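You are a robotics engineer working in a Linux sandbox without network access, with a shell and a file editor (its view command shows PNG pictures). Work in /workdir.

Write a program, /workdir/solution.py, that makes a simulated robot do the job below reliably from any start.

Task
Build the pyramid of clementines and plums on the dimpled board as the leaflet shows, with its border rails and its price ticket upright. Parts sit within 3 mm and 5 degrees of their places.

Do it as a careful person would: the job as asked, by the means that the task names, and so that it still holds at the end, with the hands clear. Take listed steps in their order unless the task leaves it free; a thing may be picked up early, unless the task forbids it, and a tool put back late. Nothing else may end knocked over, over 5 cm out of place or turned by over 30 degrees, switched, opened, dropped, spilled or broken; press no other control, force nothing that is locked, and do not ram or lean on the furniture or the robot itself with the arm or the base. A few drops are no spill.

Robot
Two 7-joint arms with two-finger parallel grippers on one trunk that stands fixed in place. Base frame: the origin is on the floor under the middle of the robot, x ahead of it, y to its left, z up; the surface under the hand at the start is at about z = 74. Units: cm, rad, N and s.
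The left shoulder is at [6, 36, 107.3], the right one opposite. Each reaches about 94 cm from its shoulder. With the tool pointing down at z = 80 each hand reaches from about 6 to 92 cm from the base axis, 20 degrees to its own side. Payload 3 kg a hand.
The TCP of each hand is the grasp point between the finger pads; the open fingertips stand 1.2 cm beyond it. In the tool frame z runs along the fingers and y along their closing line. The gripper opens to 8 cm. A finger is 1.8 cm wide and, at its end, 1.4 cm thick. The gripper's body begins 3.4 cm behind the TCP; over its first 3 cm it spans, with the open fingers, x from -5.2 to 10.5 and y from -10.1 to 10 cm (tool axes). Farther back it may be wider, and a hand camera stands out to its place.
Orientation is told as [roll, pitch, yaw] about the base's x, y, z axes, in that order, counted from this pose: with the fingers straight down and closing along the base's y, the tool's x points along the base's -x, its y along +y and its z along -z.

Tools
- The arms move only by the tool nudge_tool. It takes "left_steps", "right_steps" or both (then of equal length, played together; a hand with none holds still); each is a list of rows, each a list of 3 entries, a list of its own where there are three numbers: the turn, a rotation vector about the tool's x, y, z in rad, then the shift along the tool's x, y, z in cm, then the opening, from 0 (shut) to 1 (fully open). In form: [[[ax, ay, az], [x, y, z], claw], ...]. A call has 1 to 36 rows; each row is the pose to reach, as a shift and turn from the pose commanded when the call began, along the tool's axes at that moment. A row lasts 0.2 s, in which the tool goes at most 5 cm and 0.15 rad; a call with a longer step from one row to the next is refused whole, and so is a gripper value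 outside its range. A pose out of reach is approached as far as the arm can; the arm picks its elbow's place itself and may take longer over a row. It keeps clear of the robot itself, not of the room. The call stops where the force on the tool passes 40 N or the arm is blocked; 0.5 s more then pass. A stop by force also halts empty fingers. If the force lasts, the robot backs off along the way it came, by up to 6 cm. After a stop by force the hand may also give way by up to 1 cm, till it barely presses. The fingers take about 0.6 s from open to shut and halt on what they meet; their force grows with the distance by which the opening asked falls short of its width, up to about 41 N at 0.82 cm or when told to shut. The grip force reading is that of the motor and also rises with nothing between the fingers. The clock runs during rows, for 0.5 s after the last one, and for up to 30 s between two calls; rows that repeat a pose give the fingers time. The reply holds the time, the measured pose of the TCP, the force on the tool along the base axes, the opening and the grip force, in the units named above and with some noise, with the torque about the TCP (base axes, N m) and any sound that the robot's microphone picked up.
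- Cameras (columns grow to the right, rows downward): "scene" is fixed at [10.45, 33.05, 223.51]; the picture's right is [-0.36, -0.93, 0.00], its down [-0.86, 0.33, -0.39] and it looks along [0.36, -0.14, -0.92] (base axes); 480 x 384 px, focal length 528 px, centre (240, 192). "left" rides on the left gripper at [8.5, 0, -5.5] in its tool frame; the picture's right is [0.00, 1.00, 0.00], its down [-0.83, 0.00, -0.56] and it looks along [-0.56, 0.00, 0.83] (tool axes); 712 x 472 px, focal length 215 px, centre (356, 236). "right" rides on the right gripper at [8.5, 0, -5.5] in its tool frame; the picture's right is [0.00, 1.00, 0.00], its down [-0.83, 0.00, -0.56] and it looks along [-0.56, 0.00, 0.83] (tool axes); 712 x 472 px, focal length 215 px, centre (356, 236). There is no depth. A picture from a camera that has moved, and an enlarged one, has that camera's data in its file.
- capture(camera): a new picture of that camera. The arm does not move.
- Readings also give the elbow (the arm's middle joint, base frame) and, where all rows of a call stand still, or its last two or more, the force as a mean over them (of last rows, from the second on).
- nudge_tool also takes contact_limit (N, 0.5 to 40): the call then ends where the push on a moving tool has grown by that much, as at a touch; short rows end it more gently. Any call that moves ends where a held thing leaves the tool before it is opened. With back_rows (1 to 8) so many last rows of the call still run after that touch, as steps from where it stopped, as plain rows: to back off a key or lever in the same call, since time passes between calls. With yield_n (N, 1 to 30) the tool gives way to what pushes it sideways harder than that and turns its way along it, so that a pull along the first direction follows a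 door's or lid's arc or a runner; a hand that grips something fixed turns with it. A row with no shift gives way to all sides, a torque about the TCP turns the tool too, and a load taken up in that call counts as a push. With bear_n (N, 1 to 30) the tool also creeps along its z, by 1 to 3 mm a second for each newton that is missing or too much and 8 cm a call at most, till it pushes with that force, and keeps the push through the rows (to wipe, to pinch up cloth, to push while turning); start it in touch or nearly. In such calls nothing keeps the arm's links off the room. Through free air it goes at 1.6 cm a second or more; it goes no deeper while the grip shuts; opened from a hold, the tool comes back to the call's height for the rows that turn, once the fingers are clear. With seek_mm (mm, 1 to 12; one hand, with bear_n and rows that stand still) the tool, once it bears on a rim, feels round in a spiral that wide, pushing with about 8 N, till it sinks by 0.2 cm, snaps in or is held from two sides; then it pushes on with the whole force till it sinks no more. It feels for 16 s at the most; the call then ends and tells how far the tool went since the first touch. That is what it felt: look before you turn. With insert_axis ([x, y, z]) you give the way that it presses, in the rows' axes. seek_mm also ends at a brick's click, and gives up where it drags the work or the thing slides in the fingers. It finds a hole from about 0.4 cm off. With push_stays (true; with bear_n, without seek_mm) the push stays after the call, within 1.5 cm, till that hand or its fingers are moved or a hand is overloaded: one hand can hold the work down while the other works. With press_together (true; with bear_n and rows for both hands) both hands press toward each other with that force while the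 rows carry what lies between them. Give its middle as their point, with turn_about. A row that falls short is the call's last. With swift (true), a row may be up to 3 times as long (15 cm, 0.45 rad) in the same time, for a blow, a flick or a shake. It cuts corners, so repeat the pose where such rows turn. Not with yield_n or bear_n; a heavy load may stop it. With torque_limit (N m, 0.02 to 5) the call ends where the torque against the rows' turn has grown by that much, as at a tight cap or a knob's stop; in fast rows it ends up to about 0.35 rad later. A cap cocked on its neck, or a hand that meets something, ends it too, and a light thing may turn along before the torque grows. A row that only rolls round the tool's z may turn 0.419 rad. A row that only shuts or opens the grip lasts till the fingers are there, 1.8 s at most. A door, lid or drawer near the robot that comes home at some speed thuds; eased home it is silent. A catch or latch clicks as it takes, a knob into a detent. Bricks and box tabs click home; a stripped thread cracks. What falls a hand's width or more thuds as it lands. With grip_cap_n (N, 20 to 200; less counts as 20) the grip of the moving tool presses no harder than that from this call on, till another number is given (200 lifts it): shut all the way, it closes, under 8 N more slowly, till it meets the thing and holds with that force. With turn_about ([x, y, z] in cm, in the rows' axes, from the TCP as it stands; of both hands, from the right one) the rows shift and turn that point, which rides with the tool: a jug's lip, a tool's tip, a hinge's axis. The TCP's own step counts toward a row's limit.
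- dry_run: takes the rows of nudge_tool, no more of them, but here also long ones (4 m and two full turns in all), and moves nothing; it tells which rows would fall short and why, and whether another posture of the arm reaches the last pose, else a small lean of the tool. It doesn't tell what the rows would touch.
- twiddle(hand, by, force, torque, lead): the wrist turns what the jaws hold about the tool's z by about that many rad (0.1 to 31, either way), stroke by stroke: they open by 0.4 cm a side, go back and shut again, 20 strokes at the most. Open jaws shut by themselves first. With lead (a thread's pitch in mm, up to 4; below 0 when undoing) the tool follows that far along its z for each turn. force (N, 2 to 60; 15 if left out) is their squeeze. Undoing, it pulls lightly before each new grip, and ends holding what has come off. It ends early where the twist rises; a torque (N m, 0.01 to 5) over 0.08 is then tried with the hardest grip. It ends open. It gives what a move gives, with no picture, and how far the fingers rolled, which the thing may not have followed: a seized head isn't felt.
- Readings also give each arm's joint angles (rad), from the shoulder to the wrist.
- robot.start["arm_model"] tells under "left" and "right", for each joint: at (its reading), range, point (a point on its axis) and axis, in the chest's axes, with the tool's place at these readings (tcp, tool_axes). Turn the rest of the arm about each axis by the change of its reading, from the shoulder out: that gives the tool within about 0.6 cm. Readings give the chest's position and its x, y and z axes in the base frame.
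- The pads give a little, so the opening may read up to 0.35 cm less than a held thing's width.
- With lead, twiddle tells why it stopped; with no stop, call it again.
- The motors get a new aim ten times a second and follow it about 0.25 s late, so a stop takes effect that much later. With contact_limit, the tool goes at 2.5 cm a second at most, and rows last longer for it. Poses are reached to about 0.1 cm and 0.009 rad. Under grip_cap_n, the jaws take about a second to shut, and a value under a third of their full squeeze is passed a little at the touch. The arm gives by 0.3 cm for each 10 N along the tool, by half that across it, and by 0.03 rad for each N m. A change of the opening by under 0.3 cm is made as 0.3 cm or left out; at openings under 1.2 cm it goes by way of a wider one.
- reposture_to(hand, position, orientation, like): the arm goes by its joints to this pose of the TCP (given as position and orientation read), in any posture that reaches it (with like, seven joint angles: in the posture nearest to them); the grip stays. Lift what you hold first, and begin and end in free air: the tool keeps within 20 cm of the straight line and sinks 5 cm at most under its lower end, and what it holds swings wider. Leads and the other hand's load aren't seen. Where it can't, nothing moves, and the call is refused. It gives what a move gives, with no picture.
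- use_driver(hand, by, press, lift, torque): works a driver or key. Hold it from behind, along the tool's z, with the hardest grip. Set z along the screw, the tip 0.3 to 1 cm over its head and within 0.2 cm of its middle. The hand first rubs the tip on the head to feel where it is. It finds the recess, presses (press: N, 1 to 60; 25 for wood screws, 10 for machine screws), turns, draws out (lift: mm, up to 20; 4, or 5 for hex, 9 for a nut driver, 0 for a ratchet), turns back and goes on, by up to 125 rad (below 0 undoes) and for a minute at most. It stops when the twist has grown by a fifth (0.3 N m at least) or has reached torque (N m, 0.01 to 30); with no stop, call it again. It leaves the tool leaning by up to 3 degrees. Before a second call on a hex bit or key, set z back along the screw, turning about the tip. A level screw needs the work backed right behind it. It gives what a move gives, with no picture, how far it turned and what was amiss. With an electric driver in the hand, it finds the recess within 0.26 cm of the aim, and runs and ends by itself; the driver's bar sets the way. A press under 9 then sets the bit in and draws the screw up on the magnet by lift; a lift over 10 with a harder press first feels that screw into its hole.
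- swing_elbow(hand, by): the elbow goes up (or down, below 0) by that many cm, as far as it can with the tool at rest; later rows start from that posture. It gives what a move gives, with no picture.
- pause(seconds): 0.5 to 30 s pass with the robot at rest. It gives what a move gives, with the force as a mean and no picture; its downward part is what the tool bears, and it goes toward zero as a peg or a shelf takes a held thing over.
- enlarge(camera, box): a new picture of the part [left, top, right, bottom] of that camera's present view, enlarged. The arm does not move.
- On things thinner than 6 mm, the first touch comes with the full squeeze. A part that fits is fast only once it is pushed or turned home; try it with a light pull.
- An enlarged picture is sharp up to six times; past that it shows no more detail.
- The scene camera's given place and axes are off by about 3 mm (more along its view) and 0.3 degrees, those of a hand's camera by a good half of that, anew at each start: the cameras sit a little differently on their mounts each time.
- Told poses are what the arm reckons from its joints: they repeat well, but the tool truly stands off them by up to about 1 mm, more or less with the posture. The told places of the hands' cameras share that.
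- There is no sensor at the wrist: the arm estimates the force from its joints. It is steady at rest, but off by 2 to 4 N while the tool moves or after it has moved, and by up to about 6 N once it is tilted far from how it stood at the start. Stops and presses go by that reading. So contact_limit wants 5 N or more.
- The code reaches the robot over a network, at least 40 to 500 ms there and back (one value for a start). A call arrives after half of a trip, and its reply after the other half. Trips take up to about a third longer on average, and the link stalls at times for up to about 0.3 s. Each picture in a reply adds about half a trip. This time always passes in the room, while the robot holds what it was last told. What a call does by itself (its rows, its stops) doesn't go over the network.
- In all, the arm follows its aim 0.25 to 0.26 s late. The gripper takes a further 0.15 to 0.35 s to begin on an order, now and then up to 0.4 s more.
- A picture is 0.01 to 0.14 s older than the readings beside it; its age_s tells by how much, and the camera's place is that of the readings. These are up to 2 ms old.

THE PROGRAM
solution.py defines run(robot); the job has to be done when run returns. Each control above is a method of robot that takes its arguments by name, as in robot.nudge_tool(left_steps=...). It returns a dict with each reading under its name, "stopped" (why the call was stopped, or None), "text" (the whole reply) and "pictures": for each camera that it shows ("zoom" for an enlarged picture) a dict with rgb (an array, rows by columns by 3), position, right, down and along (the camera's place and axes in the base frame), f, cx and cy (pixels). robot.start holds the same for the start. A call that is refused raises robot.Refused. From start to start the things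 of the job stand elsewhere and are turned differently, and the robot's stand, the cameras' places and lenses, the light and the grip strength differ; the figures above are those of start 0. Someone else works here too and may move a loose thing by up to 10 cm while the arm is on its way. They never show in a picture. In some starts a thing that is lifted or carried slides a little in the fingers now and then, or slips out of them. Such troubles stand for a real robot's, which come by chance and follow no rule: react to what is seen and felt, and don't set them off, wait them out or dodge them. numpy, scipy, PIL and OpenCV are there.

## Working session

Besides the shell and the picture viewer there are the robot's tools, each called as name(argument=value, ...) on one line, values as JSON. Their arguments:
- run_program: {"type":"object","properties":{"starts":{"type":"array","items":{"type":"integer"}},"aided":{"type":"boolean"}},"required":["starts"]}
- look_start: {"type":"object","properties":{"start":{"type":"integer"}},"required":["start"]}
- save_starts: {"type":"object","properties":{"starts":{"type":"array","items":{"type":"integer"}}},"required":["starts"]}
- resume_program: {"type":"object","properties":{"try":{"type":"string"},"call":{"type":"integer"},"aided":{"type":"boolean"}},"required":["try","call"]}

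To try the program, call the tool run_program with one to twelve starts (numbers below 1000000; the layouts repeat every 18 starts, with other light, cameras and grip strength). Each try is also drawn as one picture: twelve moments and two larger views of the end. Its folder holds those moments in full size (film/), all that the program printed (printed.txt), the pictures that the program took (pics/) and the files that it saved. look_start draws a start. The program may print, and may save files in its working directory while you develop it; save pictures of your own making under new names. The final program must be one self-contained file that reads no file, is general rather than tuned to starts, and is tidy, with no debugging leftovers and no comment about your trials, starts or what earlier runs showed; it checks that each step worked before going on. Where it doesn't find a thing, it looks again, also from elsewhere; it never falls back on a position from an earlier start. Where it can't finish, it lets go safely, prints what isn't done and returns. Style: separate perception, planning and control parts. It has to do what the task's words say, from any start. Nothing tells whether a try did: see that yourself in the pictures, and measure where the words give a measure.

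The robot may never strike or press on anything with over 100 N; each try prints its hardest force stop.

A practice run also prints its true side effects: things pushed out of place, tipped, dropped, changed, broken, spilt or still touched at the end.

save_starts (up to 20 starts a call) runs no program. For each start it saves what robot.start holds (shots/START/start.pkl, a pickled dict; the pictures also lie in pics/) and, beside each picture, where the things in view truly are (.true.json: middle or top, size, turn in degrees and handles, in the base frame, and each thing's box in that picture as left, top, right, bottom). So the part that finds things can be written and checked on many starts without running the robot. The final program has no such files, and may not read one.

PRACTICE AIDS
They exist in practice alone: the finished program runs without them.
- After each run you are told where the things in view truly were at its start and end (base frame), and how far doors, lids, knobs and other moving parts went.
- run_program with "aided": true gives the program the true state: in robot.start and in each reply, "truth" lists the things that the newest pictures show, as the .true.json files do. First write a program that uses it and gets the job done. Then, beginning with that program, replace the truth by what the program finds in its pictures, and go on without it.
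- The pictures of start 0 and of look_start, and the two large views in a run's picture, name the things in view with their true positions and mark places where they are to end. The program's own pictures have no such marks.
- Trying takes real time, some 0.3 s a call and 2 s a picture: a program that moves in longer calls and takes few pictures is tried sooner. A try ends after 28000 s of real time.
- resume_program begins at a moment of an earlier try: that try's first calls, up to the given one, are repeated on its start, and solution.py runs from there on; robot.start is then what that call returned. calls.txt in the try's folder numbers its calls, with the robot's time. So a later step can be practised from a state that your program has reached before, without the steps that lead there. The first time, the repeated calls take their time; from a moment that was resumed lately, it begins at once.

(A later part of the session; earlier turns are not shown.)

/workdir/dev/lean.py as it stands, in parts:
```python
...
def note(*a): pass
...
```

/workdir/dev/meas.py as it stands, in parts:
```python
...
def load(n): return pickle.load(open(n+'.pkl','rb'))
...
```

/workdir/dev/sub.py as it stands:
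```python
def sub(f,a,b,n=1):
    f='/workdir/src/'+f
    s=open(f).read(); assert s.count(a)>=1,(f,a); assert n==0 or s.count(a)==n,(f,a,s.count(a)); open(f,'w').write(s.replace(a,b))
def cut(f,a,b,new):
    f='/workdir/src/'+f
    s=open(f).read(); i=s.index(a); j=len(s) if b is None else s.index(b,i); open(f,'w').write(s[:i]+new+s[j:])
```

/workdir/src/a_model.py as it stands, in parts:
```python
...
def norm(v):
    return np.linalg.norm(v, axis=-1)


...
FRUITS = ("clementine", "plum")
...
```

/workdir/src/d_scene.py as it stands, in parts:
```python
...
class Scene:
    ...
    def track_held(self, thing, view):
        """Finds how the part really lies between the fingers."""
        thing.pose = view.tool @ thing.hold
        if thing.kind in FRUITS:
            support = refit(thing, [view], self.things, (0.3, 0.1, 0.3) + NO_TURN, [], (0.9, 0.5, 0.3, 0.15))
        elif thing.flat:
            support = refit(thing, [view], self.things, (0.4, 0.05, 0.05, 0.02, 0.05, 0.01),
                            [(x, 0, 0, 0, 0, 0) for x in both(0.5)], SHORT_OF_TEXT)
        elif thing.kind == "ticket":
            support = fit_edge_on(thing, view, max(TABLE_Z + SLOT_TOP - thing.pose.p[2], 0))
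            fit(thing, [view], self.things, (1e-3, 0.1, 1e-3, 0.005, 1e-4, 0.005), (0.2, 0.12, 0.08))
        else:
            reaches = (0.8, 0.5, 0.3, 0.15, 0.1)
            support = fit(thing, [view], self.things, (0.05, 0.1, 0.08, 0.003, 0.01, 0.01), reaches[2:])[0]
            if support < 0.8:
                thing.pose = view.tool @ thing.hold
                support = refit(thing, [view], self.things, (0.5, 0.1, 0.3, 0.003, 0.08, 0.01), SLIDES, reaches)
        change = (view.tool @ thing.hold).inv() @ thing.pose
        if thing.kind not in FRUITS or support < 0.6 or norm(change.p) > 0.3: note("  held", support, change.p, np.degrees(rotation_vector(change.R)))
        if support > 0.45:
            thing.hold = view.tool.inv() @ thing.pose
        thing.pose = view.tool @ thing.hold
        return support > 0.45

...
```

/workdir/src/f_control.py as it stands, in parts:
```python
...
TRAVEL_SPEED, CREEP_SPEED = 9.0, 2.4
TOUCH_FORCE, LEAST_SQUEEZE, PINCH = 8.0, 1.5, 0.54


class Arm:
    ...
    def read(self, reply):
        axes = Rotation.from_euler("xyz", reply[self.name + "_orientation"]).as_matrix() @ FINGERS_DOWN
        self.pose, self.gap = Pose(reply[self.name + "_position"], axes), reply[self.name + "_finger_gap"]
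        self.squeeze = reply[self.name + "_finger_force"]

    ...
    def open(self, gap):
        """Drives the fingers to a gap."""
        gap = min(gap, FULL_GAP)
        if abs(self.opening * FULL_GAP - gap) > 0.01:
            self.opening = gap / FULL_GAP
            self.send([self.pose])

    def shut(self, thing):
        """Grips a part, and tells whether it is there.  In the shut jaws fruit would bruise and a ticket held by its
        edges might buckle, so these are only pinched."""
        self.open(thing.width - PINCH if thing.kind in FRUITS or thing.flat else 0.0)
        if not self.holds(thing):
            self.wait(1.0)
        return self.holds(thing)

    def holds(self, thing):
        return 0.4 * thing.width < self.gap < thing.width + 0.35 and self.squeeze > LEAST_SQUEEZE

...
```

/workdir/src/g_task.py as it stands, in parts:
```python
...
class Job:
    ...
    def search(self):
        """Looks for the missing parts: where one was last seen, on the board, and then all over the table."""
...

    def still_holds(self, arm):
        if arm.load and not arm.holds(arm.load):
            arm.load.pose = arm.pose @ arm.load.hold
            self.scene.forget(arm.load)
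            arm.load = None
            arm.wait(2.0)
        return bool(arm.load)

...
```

View /tmp/a.png

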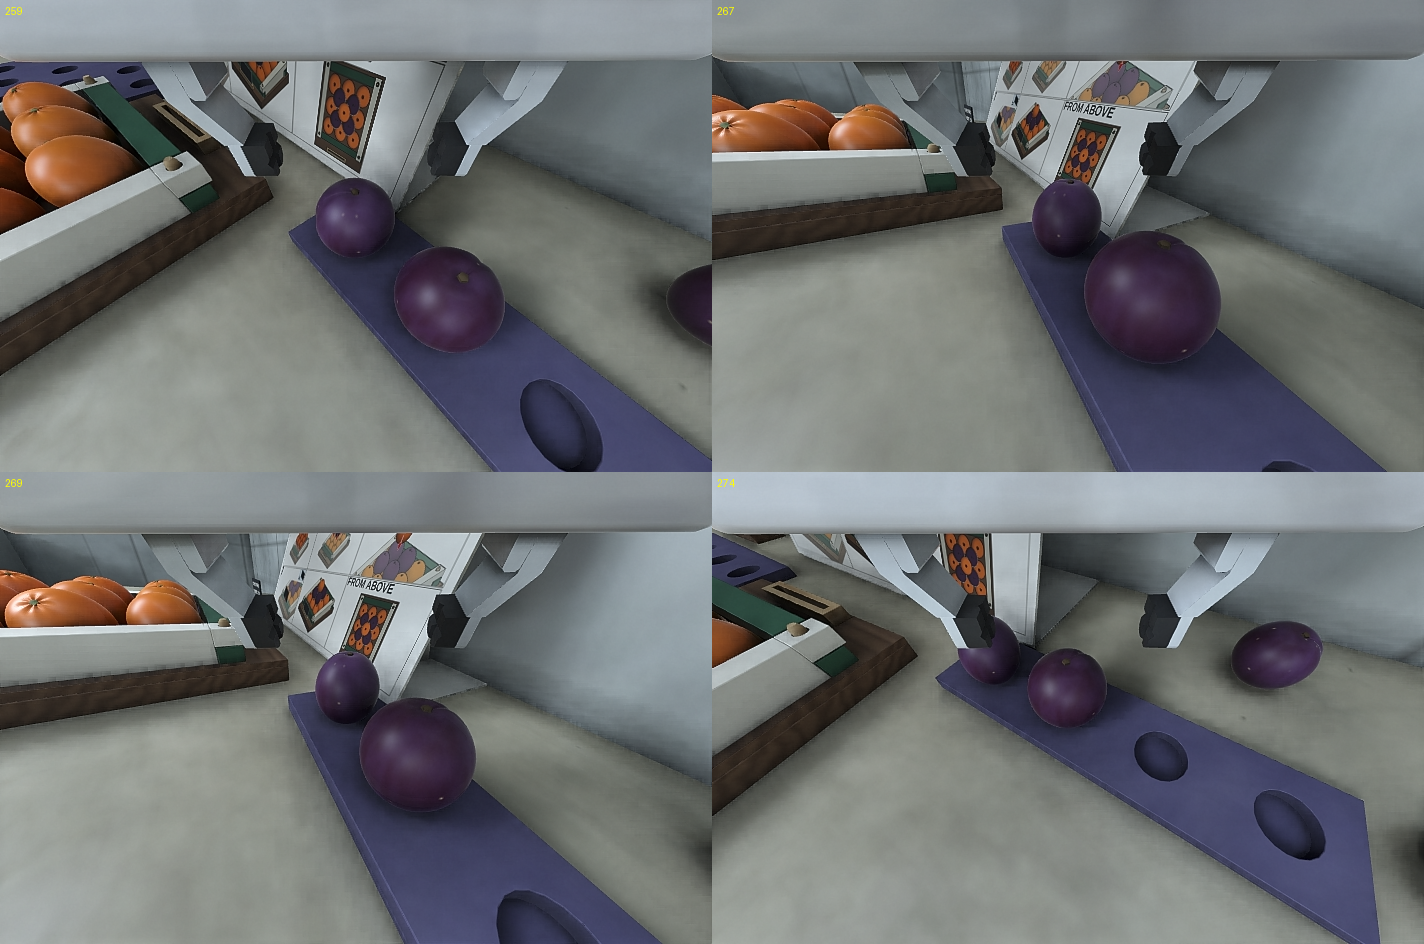

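```bash
cd /workdir && cat > solution.py <<'EOF'
def run(robot):
    s = robot.start
    print(s["text"][:700])
    for k in range(3):
        r = robot.pause(seconds=0.8)
        print({k: r[k] for k in r if k.startswith("right") and "joint" not in k and "elbow" not in k})
EOF
```

```text
(no output)
```

resume_program(try="041_start321", call=261)

```text
start 321: the program ran to its end; ended at 532 s after 3 calls; force stops 0; side effects: py plum9 broken; picture: runs/042_start321/film.png
truly, at the start (base frame, cm): dimpled display board middle [47.4, 9.4, 76.7], turned 93.0 degrees; green border rail middle [34.9, -16.1, 75.4], turned 70.0 degrees; green border rail middle [42.0, -18.0, 75.4], turned -90.0 degrees; white border rail middle [46.8, -22.2, 75.4], turned -95.0 degrees; white border rail middle [52.4, -18.0, 75.4], turned -90.0 degrees; clementine middle [41.9, 64.5, 76.4], turned 130.0 degrees; clementine middle [33.6, 41.3, 76.4], turned -102.0 degrees; clementine middle [43.6, 35.6, 77.1], turned 95.0 degrees; clementine middle [43.5, 28.7, 77.1], turned 12.0 degrees; clementine middle [60.4, 58.1, 76.4], turned -119.0 degrees; clementine middle [50.3, 42.4, 77.1], turned 48.0 degrees; clementine middle [31.1, 52.9, 76.4], turned -168.0 degrees; clementine middle [73.0, 48.8, 76.4], turned 132.0 degrees; clementine middle [72.1, 37.7, 76.4], turned 67.0 degrees; clementine middle [57.2, 42.4, 77.1], turned -90.0 degrees; plum middle [59.8, -9.6, 77.1], turned 142.0 degrees
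truly, at the end (base frame, cm): dimpled display board middle [45.1, 9.3, 76.7], turned 93.0 degrees; green border rail middle [34.4, 8.8, 77.6], turned 93.0 degrees; green border rail middle [53.1, 9.8, 77.6], turned -87.0 degrees; white border rail middle [44.3, -0.1, 77.6], turned -177.0 degrees; white border rail middle [43.3, 18.6, 77.6], turned -177.0 degrees; clementine middle [49.6, 4.0, 78.3], turned 104.0 degrees; clementine middle [44.0, 3.6, 78.3], turned -62.0 degrees; clementine middle [43.5, 14.8, 78.3], turned 38.0 degrees; clementine middle [38.2, 9.0, 78.3], turned 46.0 degrees; clementine middle [49.1, 15.2, 78.3], turned -119.0 degrees; clementine middle [49.3, 9.5, 78.3], turned 20.0 degrees; clementine middle [38.5, 3.4, 78.3], turned 113.0 degrees; clementine middle [43.8, 9.3, 78.3], turned 106.0 degrees; clementine middle [72.1, 37.7, 76.4], turned 67.0 degrees; clementine middle [38.0, 14.5, 78.3], turned -59.0 degrees; plum middle [59.8, -9.6, 77.0], turned 140.0 degrees
t: 528.0
left_position: [36.12, 41.92, 108.2]
left_orientation: [0.002, 0.0, -0.003]
left_contact_force: [2.1, 0.5, 1.0]
left_mean force: [2.11, 0.56, 1.01]
left_moment: [0.27, 0.3, -0.04]
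left_finger_gap: 5.69
left_finger_force: 0.1
left_joint angles: [0.363, -0.901, -0.48, 2.726, -0.391, 1.278, 0.166]
left_elbow: [-11.51, 46.72, 132.72]
right_position: [59.77, -9.64, 77.62]
right_orientation: [-0.003, 0.005, 0.787]
right_contact_force: [0.7, 0.9, -0.8]
right_mean force: [0.72, 0.86, -0.62]
right_moment: [-0.26, 0.14, 0.07]
right_finger_gap: 3.88
right_finger_force: 19.7
right_joint angles: [0.333, 0.637, 0.119, 2.002, -0.152, 0.515, -0.227]
right_elbow: [29.7, -26.8, 127.89]
right joints a
{'right_position': [59.77, -9.64, 77.63], 'right_orientation': [-0.003, 0.004, 0.787], 'right_contact_force': [0.8, 0.8, -0.5], 'right_mean force': [0.79, 0.8, -0.53], 'right_moment': [-0.27, 0.15, 0.07], 'right_finger_gap': 4.4, 'right_finger_force': 0.0}
{'right_position': [59.77, -9.64, 77.62], 'right_orientation': [-0.003, 0.005, 0.787], 'right_contact_force': [0.8, 0.8, -0.5], 'right_mean force': [0.79, 0.79, -0.5], 'right_moment': [-0.25, 0.16, 0.06], 'right_finger_gap': 4.4, 'right_finger_force': 0.1}
{'right_position': [59.77, -9.64, 77.63], 'right_orientation': [-0.003, 0.005, 0.787], 'right_contact_force': [0.8, 0.8, -0.5], 'right_mean force': [0.78, 0.78, -0.49], 'right_moment': [-0.26, 0.15, 0.07], 'right_finger_gap': 4.4, 'right_finger_force': 0.1}
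```

```bash
cd /workdir && ls runs | head -40 | tr '\n' ' '; echo; grep -l -i "plum" runs/00*/printed.txt runs/01*/printed.txt 2>/dev/null | head -20 | tr '\n' ' '; grep -l "grip_cap" runs/*/solution.py | tr '\n' ' '; ls dev/*.txt dev/*.md *.md 2>/dev/null
```

```text
002_start1 003_start0 004_start0 005_start0 006_start17 007_start6 008_start0 008_start1 008_start2 008_start3 008_start4 008_start5 008_start6 008_start7 008_start8 009_start2 010_start0 011_start0 011_start2 012_start2 013_start2 014_start2 015_start0 015_start12 015_start17 015_start3 015_start5 015_start9 016_start0 017_start9 018_start9 019_start0 019_start3 020_start0 021_start0 022_start0 023_start0 024_start19 024_start20 024_start22 
runs/003_start0/printed.txt runs/009_start2/printed.txt runs/012_start2/printed.txt runs/009_start2/solution.py runs/011_start0/solution.py runs/011_start2/solution.py runs/012_start2/solution.py runs/013_start2/solution.py runs/014_start2/solution.py runs/015_start0/solution.py runs/015_start12/solution.py runs/015_start17/solution.py runs/015_start3/solution.py runs/015_start5/solution.py runs/015_start9/solution.py runs/016_start0/solution.py runs/017_start9/solution.py runs/018_start9/solution.py runs/019_start0/solution.py runs/019_start3/solution.py runs/020_start0/solution.py runs/021_start0/solution.py runs/022_start0/solution.py runs/023_start0/solution.py 
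```

```bash
cd /workdir && python3 - <<'EOF'
import glob,re,collections
rows=[]
for f in sorted(glob.glob('runs/0[23][0-9]_*/log.txt')):
    kind=None; d=collections.defaultdict(list)
    for l in open(f):
        m=re.search(r'seize (\w+)',l)
        if m: kind=m.group(1)
        m=re.search(r'gripped ([\d.]+) ([\d.]+)',l)
        if m: d[kind].append((float(m.group(1)),float(m.group(2))))
    if len(d['plum'])>=4 and ('034' in f or '028' in f):
        print(f[5:16],'rail',[b for a,b in d['green']][:1],'clem %.0f-%.0f'%(min(b for a,b in d['clementine']),max(b for a,b in d['clementine'])),'plum',' '.join('%.2f/%.0f'%p for p in d['plum']))
EOF
```

```text
028_start30 rail [34.0] clem 14-18 plum 4.62/12 4.62/14 4.67/15 4.62/10
028_start35 rail [27.7] clem 10-13 plum 4.63/8 4.64/10 4.66/9 4.64/9
028_start36 rail [25.0] clem 10-14 plum 4.64/11 4.63/10 4.64/10 4.64/10
028_start39 rail [39.5] clem 11-14 plum 4.60/9 4.60/14 4.60/11 4.64/11
028_start40 rail [44.2] clem 12-15 plum 4.63/12 4.64/13 4.61/12 4.63/13
028_start41 rail [32.3] clem 14-16 plum 4.60/8 4.60/10 4.60/11 4.58/9
028_start42 rail [34.2] clem 12-18 plum 4.51/14 4.59/9 4.54/14 4.56/12
028_start43 rail [26.3] clem 12-17 plum 4.61/11 4.64/10 4.61/9 4.61/10
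028_start44 rail [39.6] clem 14-19 plum 4.60/10 4.60/14 4.60/14 4.65/14
028_start52 rail [35.8] clem 12-16 plum 4.58/8 4.60/9 4.60/12 4.60/12
034_start45 rail [37.1] clem 10-13 plum 4.64/10 4.67/10 4.67/11 4.64/10
034_start46 rail [38.7] clem 13-18 plum 4.62/11 4.64/14 4.62/14 4.59/13
034_start47 rail [38.1] clem 13-17 plum 4.60/12 4.64/13 4.58/13 4.63/14
034_start48 rail [43.0] clem 14-20 plum 4.60/12 4.56/20 4.62/14 4.60/12
034_start49 rail [39.9] clem 14-20 plum 4.63/13 4.60/14 4.62/16 4.59/13
034_start50 rail [37.8] clem 14-17 plum 4.60/12 4.60/10 4.58/12 4.62/13
034_start51 rail [35.9] clem 11-14 plum 4.62/9 4.65/12 4.62/9 4.65/10
034_start53 rail [27.3] clem 11-15 plum 4.62/9 4.62/12 4.62/9 4.69/12
034_start55 rail [30.2] clem 13-19 plum 4.58/9 4.59/12 4.51/6 4.54/7
034_start56 rail [30.1] clem 10-11 plum 4.62/8 4.65/8 4.65/9 4.71/10
034_start57 rail [39.7] clem 12-18 plum 4.59/10 4.62/14 4.59/14 4.62/14
034_start62 rail [30.2] clem 13-16 plum 4.60/11 4.64/11 4.60/12 4.64/12
```

```bash
cd /workdir && ls runs/012_start2 runs/013_start2 runs/014_start2 | head -30 | tr '\n' ' '; for r in 009_start2 012_start2 013_start2 014_start2; do echo "== $r"; tail -n 24 runs/$r/printed.txt | cut -c1-170; done; tail -n 40 runs/014_start2/solution.py | cut -c1-200
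```

```text
runs/012_start2: calls.txt film film.png log.txt pics printed.txt solution.py state_023.pkl state_039.pkl state_051.pkl state_067.pkl state_085.pkl state_100.pkl state_116.pkl state_132.pkl state_147.pkl state_161.pkl state_176.pkl state_191.pkl state_206.pkl state_225.pkl state_242.pkl state_258.pkl state_276.pkl state_291.pkl state_307.pkl state_328.pkl state_362.pkl state_393.pkl == 009_start2
[295 547]   board 0.02 539 [-0.06 -0.23  0.  ] 0.85
[295 547]   held 0.94 30 [-0.08 -0.02  0.08] [-0. -0. -0.]
[295 547]  put [ 2.8 -2.8  7.4] [49.73  4.98 82.22] yaw -1 lean [0. 0.] gap 5.8 hold [-0.08 -0.02  0.58] cost 0.10
[297 548]   board 0.03 540 [-0.02 -0.21  0.  ] 0.49
[297 548]   held 0.94 30 [ 0.   -0.01 -0.  ] [-0. -0. -0.]
[297 548]  put [ 2.8 -2.8  7.4] [49.73  4.99 82.22] yaw -1 lean [0. 0.] gap 5.8 hold [-0.08 -0.04  0.57] cost 0.10
[299 550]   board 0.03 532 [-0.09 -0.22  0.  ] 1.21
[299 550]   held 0.93 30 [ 0.01 -0.01 -0.  ] [-0. -0. -0.]
[299 550]  put [ 2.8 -2.8  7.4] [49.74  4.99 82.21] yaw -1 lean [0. 0.] gap 5.8 hold [-0.07 -0.04  0.57] cost 0.10
[301 551]   board 0.03 533 [-0.04 -0.21  0.  ] 0.86
[301 551]   held 0.99 30 [-0.02  0.01  0.02] [-0. -0. -0.]
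[301 551]  put [ 2.8 -2.8  7.4] [49.71  4.98 82.23] yaw -1 lean [0. 0.] gap 5.8 hold [-0.09 -0.03  0.59] cost 0.10
[303 553]   board 0.03 538 [-0.04 -0.22  0.  ] 0.72
[303 553]   held 0.97 30 [ 0.01 -0.   -0.01] [-0. -0.  0.]
[303 553]  put [ 2.8 -2.8  7.4] [49.72  4.98 82.23] yaw -1 lean [0. 0.] gap 5.8 hold [-0.08 -0.03  0.58] cost 0.10
[305 554]   board 0.03 535 [-0.08 -0.21  0.  ] 0.86
[305 554]   held 0.97 30 [-0.05  0.01  0.03] [-0. -0.  0.]
[305 554]  put [ 2.8 -2.8  7.4] [49.67  4.98 82.26] yaw -1 lean [0. 0.] gap 5.8 hold [-0.13 -0.02  0.62] cost 0.10
[307 556]   board 0.03 537 [-0.05 -0.22  0.  ] 0.93
[307 556]   held 0.9 30 [-0.08  0.    0.06] [-0.  0.  0.]
[307 556]  put [ 2.8 -2.8  7.4] [49.6   4.98 82.32] yaw -1 lean [0. 0.] gap 5.8 hold [-0.21 -0.02  0.67] cost 0.10
[309 557]   board 0.02 531 [-0.05 -0.22  0.  ] 0.74
[309 557]   held 0.65 30 [-0.38  0.05  0.27] [ 0. -0. -0.]
Not done: the plum does not go into its place
== 012_start2
[354 713]    ! left stopped in row 4 (left hand): the force on the tool changed by as much as was asked; the commanded pose now lies on the row's line
[393 810] lost white rail [51.31 -4.06 76.17]
[395 813] lost plum [52.84  8.34 81.37]
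[398 825] lost clementine [55.25 11.27 78.32]
Not finished: no white rail was found.  Still to be placed: white rail, ticket.
SUMMARY 425 calls 907 s
== 013_start2
gate [70.79 44.23 83.74] [{'name': 'dimpled display board', 'centre': [49.8, 8.0, 76.7], 'size': [22.4, 25.0, 5.5], 'yaw': -93.0, 'tilt': 0, 'foot_top_z': [74.0, 79.5]}, 
[328 683]   gripped 0.34 [-0.03  0.    0.  ]
grip [70.77 44.23 79.3 ] [{'name': 'dimpled display board', 'centre': [49.8, 8.0, 76.7], 'size': [22.4, 25.0, 5.5], 'yaw': -93.0, 'tilt': 0, 'foot_top_z': [74.0, 79.5]}, 
lift [70.79 44.19 83.82] [{'name': 'dimpled display board', 'centre': [49.8, 8.0, 76.7], 'size': [22.4, 25.0, 5.5], 'yaw': -93.0, 'tilt': 0, 'foot_top_z': [74.0, 79.5]}, 
aside [37.75  8.3  83.32] [{'name': 'dimpled display board', 'centre': [49.8, 8.0, 76.7], 'size': [22.4, 25.0, 5.5], 'yaw': -93.0, 'tilt': 0, 'foot_top_z': [74.0, 79.5]},
[328 694]   board 0.76 [ 0.04  0.02 -0.04] -0.18
above [38.26  8.42 82.52] [{'name': 'dimpled display board', 'centre': [49.8, 8.0, 76.7], 'size': [22.4, 25.0, 5.5], 'yaw': -93.0, 'tilt': 0, 'foot_top_z': [74.0, 79.5]},
[328 698]    ! left stopped in row 5 (left hand): the force on the tool changed by as much as was asked; the commanded pose now lies on the row's line, as far along as th
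short 0.6557770595281095 [0.04 0.02 0.05]
down [38.32  8.37 81.09] [{'name': 'dimpled display board', 'centre': [49.8, 8.0, 76.7], 'size': [22.4, 25.0, 5.5], 'yaw': -93.0, 'tilt': 0, 'foot_top_z': [74.0, 79.5]}, 
left [38.29  8.41 85.1 ] [{'name': 'dimpled display board', 'centre': [49.8, 8.0, 76.7], 'size': [22.4, 25.0, 5.5], 'yaw': -93.0, 'tilt': 0, 'foot_top_z': [74.0, 79.5]}, 
face [34.32  8.36 89.11] [{'name': 'dimpled display board', 'centre': [49.8, 8.0, 76.7], 'size': [22.4, 25.0, 5.5], 'yaw': -93.0, 'tilt': 0, 'foot_top_z': [74.0, 79.5]}, 
== 014_start2
[347 702]    ! left stopped in row 5 (left hand): the force on the tool changed by as much as was asked; the commanded pose now lies on the row's line
[357 730]    ! left stopped in row 6 (left hand): the force on the tool changed by as much as was asked; the commanded pose now lies on the row's line
[364 738]    ! left stopped in row 5 (left hand): the force on the tool changed by as much as was asked; the commanded pose now lies on the row's line
[374 763]    ! left stopped in row 6 (left hand): the force on the tool changed by as much as was asked; the commanded pose now lies on the row's line
[383 774]    ! left stopped in row 5 (left hand): the force on the tool changed by as much as was asked; the commanded pose now lies on the row's line
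[393 803]    ! left stopped in row 6 (left hand): the force on the tool changed by as much as was asked; the commanded pose now lies on the row's line
SUMMARY 441 calls 894 s
        return g
_run = run
def run(robot):
    import sys
    out = sys.stdout; sys.stdout = open("log.txt", "w", buffering=1)
    try:
        _run(_Counted(robot))
        for k in _M:
            if _M[k]: print("mount", np.median(_M[k], 0), np.std(_M[k], 0))
    finally:
        sys.stdout.close(); sys.stdout = out
        L = open("log.txt").read().split("\n")
        print("\n".join([l[:150] for l in L if any(w in l for w in ("lost", " ! ", "no route"))][:6] + [l[:200] for l in L if l.startswith(("Not", "The"))]))

    print("SUMMARY", _S["n"], "calls", round(_S["t"]), "s")

RESTORE=b'\x80\x04\x95\x84\x13\x00\x00\x00\x00\x00\x00}\x94(\x8c\x05table\x94\x8c\x16numpy._core.multiarray\x94\x8c\x0c_reconstruct\x94\x93\x94\x8c\x05numpy\x94\x8c\x07ndarray\x94\x93\x94K\x00\x85\x94

def _run(robot):
    job = Job(robot); restore(job); sc = job.scene
    T = sc.loose("ticket")[0]; H = [t for t in sc.things if t.kind == "holder"][0]; T.pose = H.pose.shifted(Z * TICKET_FOOT)
    place = PLACES[-1]; target = sc.board.pose @ place.pose
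    thing, arm, move = job.choose([T], target)
    print("take", job.take(arm, thing, target, move))
    for dx, dy in ((0, 0), (0, .07), (0, -.07), (0, .14), (0, -.14), (.12, 0), (-.12, 0), (.25, 0), (-.25, .2), (.3, -.3)):
        move = job.line_up(arm, place)
        d = sc.board.pose.R @ (dx, dy, 0)
        arm.move([moved(move.gate, d - 0.3 * Z)])
        short = arm.creep(moved(move.stance, d))
        note("OFFSET", dx, dy, "short", short, (arm.pose.p - move.stance[:3]) @ sc.board.pose.R)
        if short > 0.4:
            r = robot.nudge_tool(**{arm.name + "_steps": [[[0, 0, 0], [0, 0, 0], 0.0]] * 5}, bear_n=8, seek_mm=5)
            arm.read(r)
            note("SEEK", r["stopped"], [l[:300] for l in r["text"].split("\n") if not l.startswith(("left_", "right_", "chest", "t:"))], r["t"], (arm.pose.p - move.stance[:3]) @ sc.board.pose.R)
        v = arm.look(); sc.track_held(thing, v); b = sc.board.pose; sc.track_board(v)
        note("seated", place.miss(sc.board, thing.pose), "board", (b.inv() @ sc.board.pose).p)
        arm.move([moved(arm.stance, Z * (move.gate[2] - arm.pose.p[2]))])
    print(job.put(arm, place))
    job.inspect(); print(len(sc.placed()))
    job.finish()
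```

```bash
cd /workdir && cat > solution.py <<'EOF'
def run(robot):
    def say(tag, r):
        print(tag, r["t"], r["right_position"], r["right_contact_force"], r["right_finger_gap"], r["right_finger_force"], r.get("stopped"))
    say("start", robot.start)
    for gap in (5.6, 5.2, 4.85, 4.5, 5.2, 4.75, 4.4, 5.2, 4.6, 4.3, 5.2):
        r = robot.nudge_tool(right_steps=[[[0, 0, 0], [0, 0, 0], gap / 8]])
        say(gap, r)
        if gap < 5: say("   ", robot.pause(seconds=0.5))
EOF
grep -c . runs/042_start321/printed.txt; sed -n 20,32p runs/042_start321/printed.txt | cut -c1-300; ls runs/02[0-3]_*/printed.txt; grep -h -i -E "gap|force" runs/02[0-3]_*/printed.txt | cut -c1-160 | head -30
```

```text
23
right joints a
{'right_position': [59.77, -9.64, 77.63], 'right_orientation': [-0.003, 0.004, 0.787], 'right_contact_force': [0.8, 0.8, -0.5], 'right_mean force': [0.79, 0.8, -0.53], 'right_moment': [-0.27, 0.15, 0.07], 'right_finger_gap': 4.4, 'right_finger_force': 0.0}
{'right_position': [59.77, -9.64, 77.62], 'right_orientation': [-0.003, 0.005, 0.787], 'right_contact_force': [0.8, 0.8, -0.5], 'right_mean force': [0.79, 0.79, -0.5], 'right_moment': [-0.25, 0.16, 0.06], 'right_finger_gap': 4.4, 'right_finger_force': 0.1}
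{'right_position': [59.77, -9.64, 77.63], 'right_orientation': [-0.003, 0.005, 0.787], 'right_contact_force': [0.8, 0.8, -0.5], 'right_mean force': [0.78, 0.78, -0.49], 'right_moment': [-0.26, 0.15, 0.07], 'right_finger_gap': 4.4, 'right_finger_force': 0.1}
runs/020_start0/printed.txt
runs/021_start0/printed.txt
runs/022_start0/printed.txt
runs/023_start0/printed.txt
```

resume_program(try="041_start321", call=260)

```text
start 321: the program ran to its end; ended at 546 s after 17 calls; force stops 0; side effects: none; picture: runs/043_start321/film.png
truly, at the start (base frame, cm): dimpled display board middle [47.4, 9.4, 76.7], turned 93.0 degrees; green border rail middle [34.9, -16.1, 75.4], turned 70.0 degrees; green border rail middle [42.0, -18.0, 75.4], turned -90.0 degrees; white border rail middle [46.8, -22.2, 75.4], turned -95.0 degrees; white border rail middle [52.4, -18.0, 75.4], turned -90.0 degrees; clementine middle [41.9, 64.5, 76.4], turned 130.0 degrees; clementine middle [33.6, 41.3, 76.4], turned -102.0 degrees; clementine middle [43.6, 35.6, 77.1], turned 95.0 degrees; clementine middle [43.5, 28.7, 77.1], turned 12.0 degrees; clementine middle [60.4, 58.1, 76.4], turned -119.0 degrees; clementine middle [50.3, 42.4, 77.1], turned 48.0 degrees; clementine middle [31.1, 52.9, 76.4], turned -168.0 degrees; clementine middle [73.0, 48.8, 76.4], turned 132.0 degrees; clementine middle [72.1, 37.7, 76.4], turned 67.0 degrees; clementine middle [57.2, 42.4, 77.1], turned -90.0 degrees; plum middle [59.8, -9.6, 77.1], turned 142.0 degrees
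truly, at the end (base frame, cm): dimpled display board middle [45.1, 9.3, 76.7], turned 93.0 degrees; green border rail middle [34.4, 8.8, 77.6], turned 93.0 degrees; green border rail middle [53.1, 9.8, 77.6], turned -87.0 degrees; white border rail middle [44.3, -0.1, 77.6], turned -177.0 degrees; white border rail middle [43.3, 18.6, 77.6], turned -177.0 degrees; clementine middle [49.6, 4.0, 78.3], turned 104.0 degrees; clementine middle [44.0, 3.6, 78.3], turned -62.0 degrees; clementine middle [43.5, 14.8, 78.3], turned 38.0 degrees; clementine middle [38.2, 9.0, 78.3], turned 46.0 degrees; clementine middle [49.1, 15.2, 78.3], turned -119.0 degrees; clementine middle [49.3, 9.5, 78.3], turned 20.0 degrees; clementine middle [38.5, 3.4, 78.3], turned 113.0 degrees; clementine middle [43.8, 9.3, 78.3], turned 106.0 degrees; clementine middle [72.1, 37.7, 76.4], turned 67.0 degrees; clementine middle [38.0, 14.5, 78.3], turned -59.0 degrees; plum middle [59.8, -9.6, 77.0], turned 139.0 degrees
start 526.5 [59.76, -9.62, 77.67] [0.7, 0.7, -0.5] 7.22 0.1 None
5.6 527.5 [59.76, -9.62, 77.68] [0.8, 0.8, -0.5] 5.63 0.1 None
5.2 528.7 [59.76, -9.62, 77.67] [0.8, 0.8, -0.5] 5.23 0.0 None
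4.85 530.0 [59.75, -9.62, 77.67] [0.7, 0.9, -0.6] 4.86 2.3 None
    531.1 [59.76, -9.62, 77.67] [0.7, 0.9, -0.6] 4.86 1.9 None
4.5 532.3 [59.75, -9.62, 77.65] [0.2, 1.1, 0.5] 4.21 27.8 None
    533.5 [59.75, -9.62, 77.65] [0.7, 0.8, -0.5] 4.5 0.1 None
5.2 534.7 [59.75, -9.62, 77.65] [0.8, 0.7, -0.5] 5.2 0.1 None
4.75 535.7 [59.75, -9.62, 77.65] [0.7, 0.7, -0.5] 4.8 0.0 None
    536.8 [59.75, -9.62, 77.65] [0.8, 0.8, -0.5] 4.8 0.1 None
4.4 538.1 [59.75, -9.62, 77.65] [0.8, 0.7, -0.5] 4.4 0.3 None
    539.2 [59.75, -9.62, 77.65] [0.8, 0.7, -0.4] 4.4 0.2 None
5.2 540.4 [59.75, -9.62, 77.65] [0.7, 0.7, -0.4] 5.2 0.0 None
4.6 541.5 [59.75, -9.62, 77.65] [0.7, 0.8, -0.5] 4.6 0.1 None
    542.6 [59.75, -9.62, 77.65] [0.8, 0.7, -0.5] 4.6 0.1 None
4.3 543.9 [59.75, -9.62, 77.63] [0.8, 0.9, -0.9] 4.19 4.2 None
    545.0 [59.75, -9.62, 77.63] [0.7, 1.0, -1.1] 4.19 4.8 None
5.2 546.2 [59.75, -9.62, 77.63] [0.8, 0.8, -0.5] 5.18 0.1 None
```

```bash
cd /workdir && cat > solution.py <<'EOF'
def run(robot):
    def f(r): return "%.2f/%.1f" % (r["right_finger_gap"], r["right_finger_force"])
    def go(gap, n=0, turn=0, shift=(0, 0, 0)):
        r = robot.nudge_tool(right_steps=[[[0, 0, turn], list(shift), gap / 8]])
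        if n: print(gap, f(r), *[f(robot.capture(camera="right")) for _ in range(n)], f(robot.pause(seconds=1)), r["stopped"] or "")
    for gap in (4.75, 4.68, 4.6, 4.53, 4.45, 4.4):
        go(5.3); go(gap, 3)
    go(6.5); go(6.5, turn=0.4); go(6.5, turn=0.4); print("turned")
    for gap in (4.75, 4.6, 4.4):
        go(5.3); go(gap, 3)
EOF
```

```text
(no output)
```

resume_program(try="041_start321", call=260)

```text
start 321: the program crashed; ended at 529 s after 3 calls; force stops 0; side effects: py plum9 is still touched; picture: runs/044_start321/film.png
truly, at the start (base frame, cm): dimpled display board middle [47.4, 9.4, 76.7], turned 93.0 degrees; green border rail middle [34.9, -16.1, 75.4], turned 70.0 degrees; green border rail middle [42.0, -18.0, 75.4], turned -90.0 degrees; white border rail middle [46.8, -22.2, 75.4], turned -95.0 degrees; white border rail middle [52.4, -18.0, 75.4], turned -90.0 degrees; clementine middle [41.9, 64.5, 76.4], turned 130.0 degrees; clementine middle [33.6, 41.3, 76.4], turned -102.0 degrees; clementine middle [43.6, 35.6, 77.1], turned 95.0 degrees; clementine middle [43.5, 28.7, 77.1], turned 12.0 degrees; clementine middle [60.4, 58.1, 76.4], turned -119.0 degrees; clementine middle [50.3, 42.4, 77.1], turned 48.0 degrees; clementine middle [31.1, 52.9, 76.4], turned -168.0 degrees; clementine middle [73.0, 48.8, 76.4], turned 132.0 degrees; clementine middle [72.1, 37.7, 76.4], turned 67.0 degrees; clementine middle [57.2, 42.4, 77.1], turned -90.0 degrees; plum middle [59.8, -9.6, 77.1], turned 142.0 degrees
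truly, at the end (base frame, cm): dimpled display board middle [45.1, 9.3, 76.7], turned 93.0 degrees; green border rail middle [34.4, 8.8, 77.6], turned 93.0 degrees; green border rail middle [53.1, 9.8, 77.6], turned -87.0 degrees; white border rail middle [44.3, -0.1, 77.6], turned -177.0 degrees; white border rail middle [43.3, 18.6, 77.6], turned -177.0 degrees; clementine middle [49.6, 4.0, 78.3], turned 104.0 degrees; clementine middle [44.0, 3.6, 78.3], turned -62.0 degrees; clementine middle [43.5, 14.8, 78.3], turned 38.0 degrees; clementine middle [38.2, 9.0, 78.3], turned 46.0 degrees; clementine middle [49.1, 15.2, 78.3], turned -119.0 degrees; clementine middle [49.3, 9.5, 78.3], turned 20.0 degrees; clementine middle [38.5, 3.4, 78.3], turned 113.0 degrees; clementine middle [43.8, 9.3, 78.3], turned 106.0 degrees; clementine middle [72.1, 37.7, 76.4], turned 67.0 degrees; clementine middle [38.0, 14.5, 78.3], turned -59.0 degrees; plum middle [59.8, -9.6, 77.1], turned 142.0 degrees
Traceback (most recent call last):
  File "solution.py", line 7, in run
    go(5.3); go(gap, 3)
             ~~^^^^^^^^
  File "solution.py", line 5, in go
    if n: print(gap, f(r), *[f(robot.capture(camera="right")) for _ in range(n)], f(robot.pause(seconds=1)), r["stopped"] or "")
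                             ~^^^^^^^^^^^^^^^^^^^^^^^^^^^^^^^
  File "solution.py", line 2, in f
    def f(r): return "%.2f/%.1f" % (r["right_finger_gap"], r["right_finger_force"])
                                    ~^^^^^^^^^^^^^^^^^^^^
KeyError: 'right_finger_gap'
```

```bash
cd /workdir && sed -i 's/f(robot.capture(camera="right"))/f(robot.pause(seconds=0.5))/' solution.py
```

```text
(no output)
```

resume_program(try="041_start321", call=260)

```text
start 321: the program ran to its end; ended at 596 s after 57 calls; force stops 0; side effects: py plum9 broken; py plum9 is still touched; picture: runs/045_start321/film.png
truly, at the start (base frame, cm): dimpled display board middle [47.4, 9.4, 76.7], turned 93.0 degrees; green border rail middle [34.9, -16.1, 75.4], turned 70.0 degrees; green border rail middle [42.0, -18.0, 75.4], turned -90.0 degrees; white border rail middle [46.8, -22.2, 75.4], turned -95.0 degrees; white border rail middle [52.4, -18.0, 75.4], turned -90.0 degrees; clementine middle [41.9, 64.5, 76.4], turned 130.0 degrees; clementine middle [33.6, 41.3, 76.4], turned -102.0 degrees; clementine middle [43.6, 35.6, 77.1], turned 95.0 degrees; clementine middle [43.5, 28.7, 77.1], turned 12.0 degrees; clementine middle [60.4, 58.1, 76.4], turned -119.0 degrees; clementine middle [50.3, 42.4, 77.1], turned 48.0 degrees; clementine middle [31.1, 52.9, 76.4], turned -168.0 degrees; clementine middle [73.0, 48.8, 76.4], turned 132.0 degrees; clementine middle [72.1, 37.7, 76.4], turned 67.0 degrees; clementine middle [57.2, 42.4, 77.1], turned -90.0 degrees; plum middle [59.8, -9.6, 77.1], turned 142.0 degrees
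truly, at the end (base frame, cm): dimpled display board middle [45.1, 9.3, 76.7], turned 93.0 degrees; green border rail middle [34.4, 8.8, 77.6], turned 93.0 degrees; green border rail middle [53.1, 9.8, 77.6], turned -87.0 degrees; white border rail middle [44.3, -0.1, 77.6], turned -177.0 degrees; white border rail middle [43.3, 18.6, 77.6], turned -177.0 degrees; clementine middle [49.6, 4.0, 78.3], turned 104.0 degrees; clementine middle [44.0, 3.6, 78.3], turned -62.0 degrees; clementine middle [43.5, 14.8, 78.3], turned 38.0 degrees; clementine middle [38.2, 9.0, 78.3], turned 46.0 degrees; clementine middle [49.1, 15.2, 78.3], turned -119.0 degrees; clementine middle [49.3, 9.5, 78.3], turned 20.0 degrees; clementine middle [38.5, 3.4, 78.3], turned 113.0 degrees; clementine middle [43.8, 9.3, 78.3], turned 106.0 degrees; clementine middle [72.1, 37.7, 76.4], turned 67.0 degrees; clementine middle [38.0, 14.5, 78.3], turned -59.0 degrees; plum middle [59.1, -9.7, 77.0], turned 139.0 degrees
4.75 4.79/2.8 4.79/3.6 4.79/3.2 4.79/3.1 4.79/3.4 
4.68 4.12/17.4 4.69/0.1 4.69/0.0 4.69/0.0 4.69/0.0 stopped in row 1 (right hand): the held thing left the tool; the commanded pose is now the measured one
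4.6 4.58/0.1 4.58/0.1 4.58/0.1 4.58/0.1 4.58/0.0 
4.53 4.51/0.2 4.51/0.6 4.51/0.5 4.51/0.4 4.51/0.5 
4.45 4.44/1.7 4.44/1.6 4.44/1.0 4.44/1.3 4.44/1.5 
4.4 4.31/5.0 4.31/4.7 4.31/4.9 4.31/4.8 4.31/4.4 
turned
4.75 4.73/0.1 4.72/0.2 4.72/0.4 4.73/0.1 4.73/0.9 
4.6 4.51/5.0 4.51/4.4 4.51/4.9 4.51/4.8 4.51/4.5 
4.4 3.95/22.0 4.38/0.2 4.38/0.3 4.38/0.3 4.38/0.2 stopped in row 1 (right hand): the held thing left the tool; the commanded pose is now the measured one
```

```bash
cd /workdir && cat > solution.py <<'EOF'
def run(robot):
    def f(r): return "%.2f/%.1f" % (r["right_finger_gap"], r["right_finger_force"])
    def go(gap, n=0, turn=0, shift=(0, 0, 0)):
        r = robot.nudge_tool(right_steps=[[[0, 0, turn], list(shift), gap / 8]])
        if n: print(gap, f(r), *[f(robot.pause(seconds=0.5)) for _ in range(n)], (r["stopped"] or "")[30:60])
    print(robot.start["right_position"], robot.start["right_orientation"])
    for gap in (4.85, 4.75, 4.68, 4.6, 4.53, 4.45, 4.4, 4.85, 4.75, 4.3, 4.2, 4.85, 4.75):
        go(5.3); go(gap, 3)
    go(6)
EOF
```

```text
(no output)
```

resume_program(try="041_start321", call=275)

```text
start 321: the program ran to its end; ended at 627 s after 66 calls; force stops 0; side effects: py plum9 broken; picture: runs/046_start321/film.png
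truly, at the start (base frame, cm): dimpled display board middle [47.4, 9.4, 76.7], turned 93.0 degrees; green border rail middle [34.9, -16.1, 75.4], turned 70.0 degrees; green border rail middle [42.0, -18.0, 75.4], turned -90.0 degrees; white border rail middle [46.8, -22.2, 75.4], turned -95.0 degrees; white border rail middle [52.4, -18.0, 75.4], turned -90.0 degrees; clementine middle [41.9, 64.5, 76.4], turned 130.0 degrees; clementine middle [33.6, 41.3, 76.4], turned -102.0 degrees; clementine middle [43.6, 35.6, 77.1], turned 95.0 degrees; clementine middle [43.5, 28.7, 77.1], turned 12.0 degrees; clementine middle [60.4, 58.1, 76.4], turned -119.0 degrees; clementine middle [50.3, 42.4, 77.1], turned 48.0 degrees; clementine middle [31.1, 52.9, 76.4], turned -168.0 degrees; clementine middle [73.0, 48.8, 76.4], turned 132.0 degrees; clementine middle [72.1, 37.7, 76.4], turned 67.0 degrees; clementine middle [57.2, 42.4, 77.1], turned -90.0 degrees; plum middle [59.8, -9.6, 77.1], turned 142.0 degrees
truly, at the end (base frame, cm): dimpled display board middle [45.1, 9.3, 76.7], turned 93.0 degrees; green border rail middle [34.4, 8.8, 77.6], turned 93.0 degrees; green border rail middle [53.1, 9.8, 77.6], turned -87.0 degrees; white border rail middle [44.3, -0.1, 77.6], turned -177.0 degrees; white border rail middle [43.3, 18.6, 77.6], turned -177.0 degrees; clementine middle [49.6, 4.0, 78.3], turned 104.0 degrees; clementine middle [44.0, 3.6, 78.3], turned -62.0 degrees; clementine middle [43.5, 14.8, 78.3], turned 38.0 degrees; clementine middle [38.2, 9.0, 78.3], turned 46.0 degrees; clementine middle [49.1, 15.2, 78.3], turned -119.0 degrees; clementine middle [49.3, 9.5, 78.3], turned 20.0 degrees; clementine middle [38.5, 3.4, 78.3], turned 113.0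 degrees; clementine middle [43.8, 9.3, 78.3], turned 106.0 degrees; clementine middle [72.1, 37.7, 76.4], turned 67.0 degrees; clementine middle [38.0, 14.5, 78.3], turned -59.0 degrees; plum middle [59.8, -9.7, 77.0], turned 138.0 degrees
[59.41, -16.38, 77.64] [0.002, 0.002, 0.522]
4.85 4.78/4.5 4.76/5.1 4.76/4.7 4.76/4.6 
4.75 4.74/5.2 4.74/5.0 4.74/4.8 4.74/5.2  the held thing left the tool;
4.68 4.75/4.5 4.75/4.5 4.75/5.2 4.75/5.1 
4.6 4.70/6.5 4.70/6.5 4.70/6.6 4.70/6.1 
4.53 4.67/7.5 4.67/7.4 4.67/7.4 4.67/7.3 
4.45 4.61/8.7 4.57/10.7 4.57/11.0 4.57/11.1 
4.4 4.58/11.4 4.57/11.2 4.57/11.4 4.57/11.2 
4.85 4.73/3.9 4.73/4.2 4.73/4.3 4.73/4.3 
4.75 4.80/3.0 4.80/2.7 4.80/3.0 4.80/2.8 
4.3 4.48/13.2 4.48/13.6 4.48/12.9 4.48/13.1 
4.2 4.39/12.7 4.39/12.7 4.39/12.5 4.39/12.8 
4.85 4.90/0.2 4.90/0.0 4.90/0.0 4.90/0.0 
4.75 4.80/1.3 4.80/0.9 4.80/0.2 4.80/0.4
```

```bash
cd /workdir && cat > solution.py <<'EOF'
def run(robot):
    def f(r): return "%.2f/%.1f" % (r["right_finger_gap"], r["right_finger_force"])
    def go(gap, n=0, shift=(0, 0, 0), rows=1):
        r = robot.nudge_tool(right_steps=[[[0, 0, 0], [s * (k + 1) / rows for s in shift], gap / 8] for k in range(rows)])
        if n: print(gap, shift, f(r), *[f(robot.pause(seconds=0.5)) for _ in range(n)], (r["stopped"] or "")[30:60], r["right_position"])
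    go(5.3); go(4.8, 1)
    go(4.8, 1, (0, 0, -7), 8)
    go(4.8, 1, (9.6, -9.6, 0), 10)
    go(4.8, 1, (0, 0, 7), 10)
    for gap in (4.68, 4.55, 4.4):
        go(5.3); go(gap, 2)
    go(6)
EOF
```

```text
(no output)
```

resume_program(try="041_start321", call=260)

```text
start 321: the program ran to its end; ended at 557 s after 22 calls; force stops 0; side effects: py plum9 broken; picture: runs/047_start321/film.png
truly, at the start (base frame, cm): dimpled display board middle [47.4, 9.4, 76.7], turned 93.0 degrees; green border rail middle [34.9, -16.1, 75.4], turned 70.0 degrees; green border rail middle [42.0, -18.0, 75.4], turned -90.0 degrees; white border rail middle [46.8, -22.2, 75.4], turned -95.0 degrees; white border rail middle [52.4, -18.0, 75.4], turned -90.0 degrees; clementine middle [41.9, 64.5, 76.4], turned 130.0 degrees; clementine middle [33.6, 41.3, 76.4], turned -102.0 degrees; clementine middle [43.6, 35.6, 77.1], turned 95.0 degrees; clementine middle [43.5, 28.7, 77.1], turned 12.0 degrees; clementine middle [60.4, 58.1, 76.4], turned -119.0 degrees; clementine middle [50.3, 42.4, 77.1], turned 48.0 degrees; clementine middle [31.1, 52.9, 76.4], turned -168.0 degrees; clementine middle [73.0, 48.8, 76.4], turned 132.0 degrees; clementine middle [72.1, 37.7, 76.4], turned 67.0 degrees; clementine middle [57.2, 42.4, 77.1], turned -90.0 degrees; plum middle [59.8, -9.6, 77.1], turned 142.0 degrees
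truly, at the end (base frame, cm): dimpled display board middle [45.1, 9.3, 76.7], turned 93.0 degrees; green border rail middle [34.4, 8.8, 77.6], turned 93.0 degrees; green border rail middle [53.1, 9.8, 77.6], turned -87.0 degrees; white border rail middle [44.3, -0.1, 77.6], turned -177.0 degrees; white border rail middle [43.3, 18.6, 77.6], turned -177.0 degrees; clementine middle [49.6, 4.0, 78.3], turned 104.0 degrees; clementine middle [44.0, 3.6, 78.3], turned -62.0 degrees; clementine middle [43.5, 14.8, 78.3], turned 38.0 degrees; clementine middle [38.2, 9.0, 78.3], turned 46.0 degrees; clementine middle [49.1, 15.2, 78.3], turned -119.0 degrees; clementine middle [49.3, 9.5, 78.3], turned 20.0 degrees; clementine middle [38.5, 3.4, 78.3], turned 113.0 degrees; clementine middle [43.8, 9.3, 78.3], turned 106.0 degrees; clementine middle [72.1, 37.7, 76.4], turned 67.0 degrees; clementine middle [38.0, 14.5, 78.3], turned -59.0 degrees; plum middle [59.5, -23.5, 77.0], turned 127.0 degrees
4.8 (0, 0, 0) 4.73/4.5 4.73/5.3  [59.75, -9.61, 77.66]
4.8 (0, 0, -7) 4.73/4.8 4.73/4.8  [59.83, -9.67, 84.61]
4.8 (9.6, -9.6, 0) 4.73/5.1 4.73/4.8  [59.76, -23.25, 84.59]
4.8 (0, 0, 7) 4.73/4.5 4.73/4.3  [59.81, -23.11, 77.88]
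4.68 (0, 0, 0) 4.75/4.6 4.75/4.8 4.75/4.3  [59.82, -23.1, 77.85]
4.55 (0, 0, 0) 4.58/15.0 4.58/0.0 4.58/0.1  [59.83, -23.09, 77.8]
4.4 (0, 0, 0) 4.40/0.9 4.40/0.7 4.42/0.6  [59.82, -23.11, 77.87]
```

```bash
cd /workdir && grep -n -B1 -A14 "def shut" runs/009_start2/solution.py | cut -c1-150 | head -30; echo ----; python3 - <<'EOF'
import glob,re,collections
n=collections.Counter(); odd=[]
for f in sorted(glob.glob('runs/0[23][0-9]_*/log.txt')):
    kind=None; since=False
    for l in open(f):
        m=re.search(r'seize (\w+)',l)
        if m: kind=m.group(1); since=True
        if kind in ('plum','clementine') and since:
            if 'gripped' in l: n[kind]+=1; since=False
            elif 'grip failed' in l or 'left the tool' in l: odd.append((f[5:16],kind,l.strip()[:110]))
print(n); print(*odd[:14],sep='\n')
EOF
```

```text
1210-
1211:    def shut(self, force):
1212-        self.opening = 0.0
1213-        self.send([self.pose] * 2, grip_cap_n=force)
1214-
1215-    def holds(self, kind):
1216-        return self.opening == 0 and -0.45 < self.gap - WIDTH[kind] < 0.35 and self.gap > 0.4 * WIDTH[kind]
1217-
1218-    def look(self):
1219-        view = View(self.robot.capture(camera=self.name)["pictures"][self.name], self.camera, self.gap)
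1220-        self.pose = view.tool
1221-        return view
1222-
1223-
1224-# ======================================================================================================
1225-# The task
----
Counter({'clementine': 351, 'plum': 146})
```

```bash
cd /workdir && python3 - <<'EOF'
exec(open('dev/sub.py').read())
sub('f_control.py','TOUCH_FORCE, LEAST_SQUEEZE, PINCH = 8.0, 1.5, 0.54\n','TOUCH_FORCE, LEAST_SQUEEZE, PINCH, LIGHT_PINCHES = 8.0, 1.5, 0.54, (0.18, 0.28, 0.38, 0.48)\n')
cut('f_control.py','    def shut(self, thing):','        if not self.holds(thing):','''    def shut(self, thing):
        """Grips a part, and tells whether it is there.  In the shut jaws fruit would bruise and a ticket held by its
        edges might buckle, so these are only pinched."""
        if thing.kind == "plum":
            self.feel_for(thing.width)
        else:
            self.open(thing.width - PINCH if thing.kind in FRUITS or thing.flat else 0.0)
''')
sub('f_control.py','''    def holds(self, thing):''','''    def feel_for(self, width):
        """Shuts the fingers no farther than it takes to feel a soft thing.  As they make no small steps, each try
        begins from wider open."""
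        for pinch in LIGHT_PINCHES:
            self.open(width + 0.35)
            self.open(width - pinch)
            note("  feel", pinch, self.gap, self.squeeze)
            if self.squeeze > 2 * LEAST_SQUEEZE:
                break

    def holds(self, thing):''')
sub('g_task.py','''    def still_holds(self, arm):
''','''    def still_holds(self, arm):
        if arm.load and arm.load.kind == "plum": note("  carry", arm.gap, arm.squeeze)
''')
sub('d_scene.py','if thing.kind not in FRUITS or support < 0.6 or norm(change.p) > 0.3: note("  held"','if thing.kind != "clementine" or support < 0.6 or norm(change.p) > 0.3: note("  held"')
EOF
python3 dev/build.py && cat > dev/plums.py <<'EOF'
import glob,re,sys
for f in sorted(glob.glob('/workdir/runs/%s_*/log.txt'%sys.argv[1])):
    out=[]; on=False
    for l in open(f):
        if 'seize' in l: on='plum' in l
        if not on: continue
        m=re.search(r'feel ([\d.]+) ([\d.]+) ([\d.]+)',l)
        if m: out.append(('| ' if m.group(1)=='0.18' else '>')+'%s/%s'%m.groups()[1:])
        m=re.search(r'carry ([\d.]+) ([\d.]+)',l)
        if m: out.append(m.group(2))
        m=re.search(r'held ([\d.]+) \[(.*?)\]',l)
        if m: out.append('(%.2f)'%sum(float(x)**2 for x in m.group(2).split())**.5)
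        if ' ! ' in l or 'lost' in l or 'failed' in l: out.append('<%s>'%l.strip()[:60])
    print(f.split('/')[-2][9:],' '.join(out))
EOF
```

```text
(no output)
```

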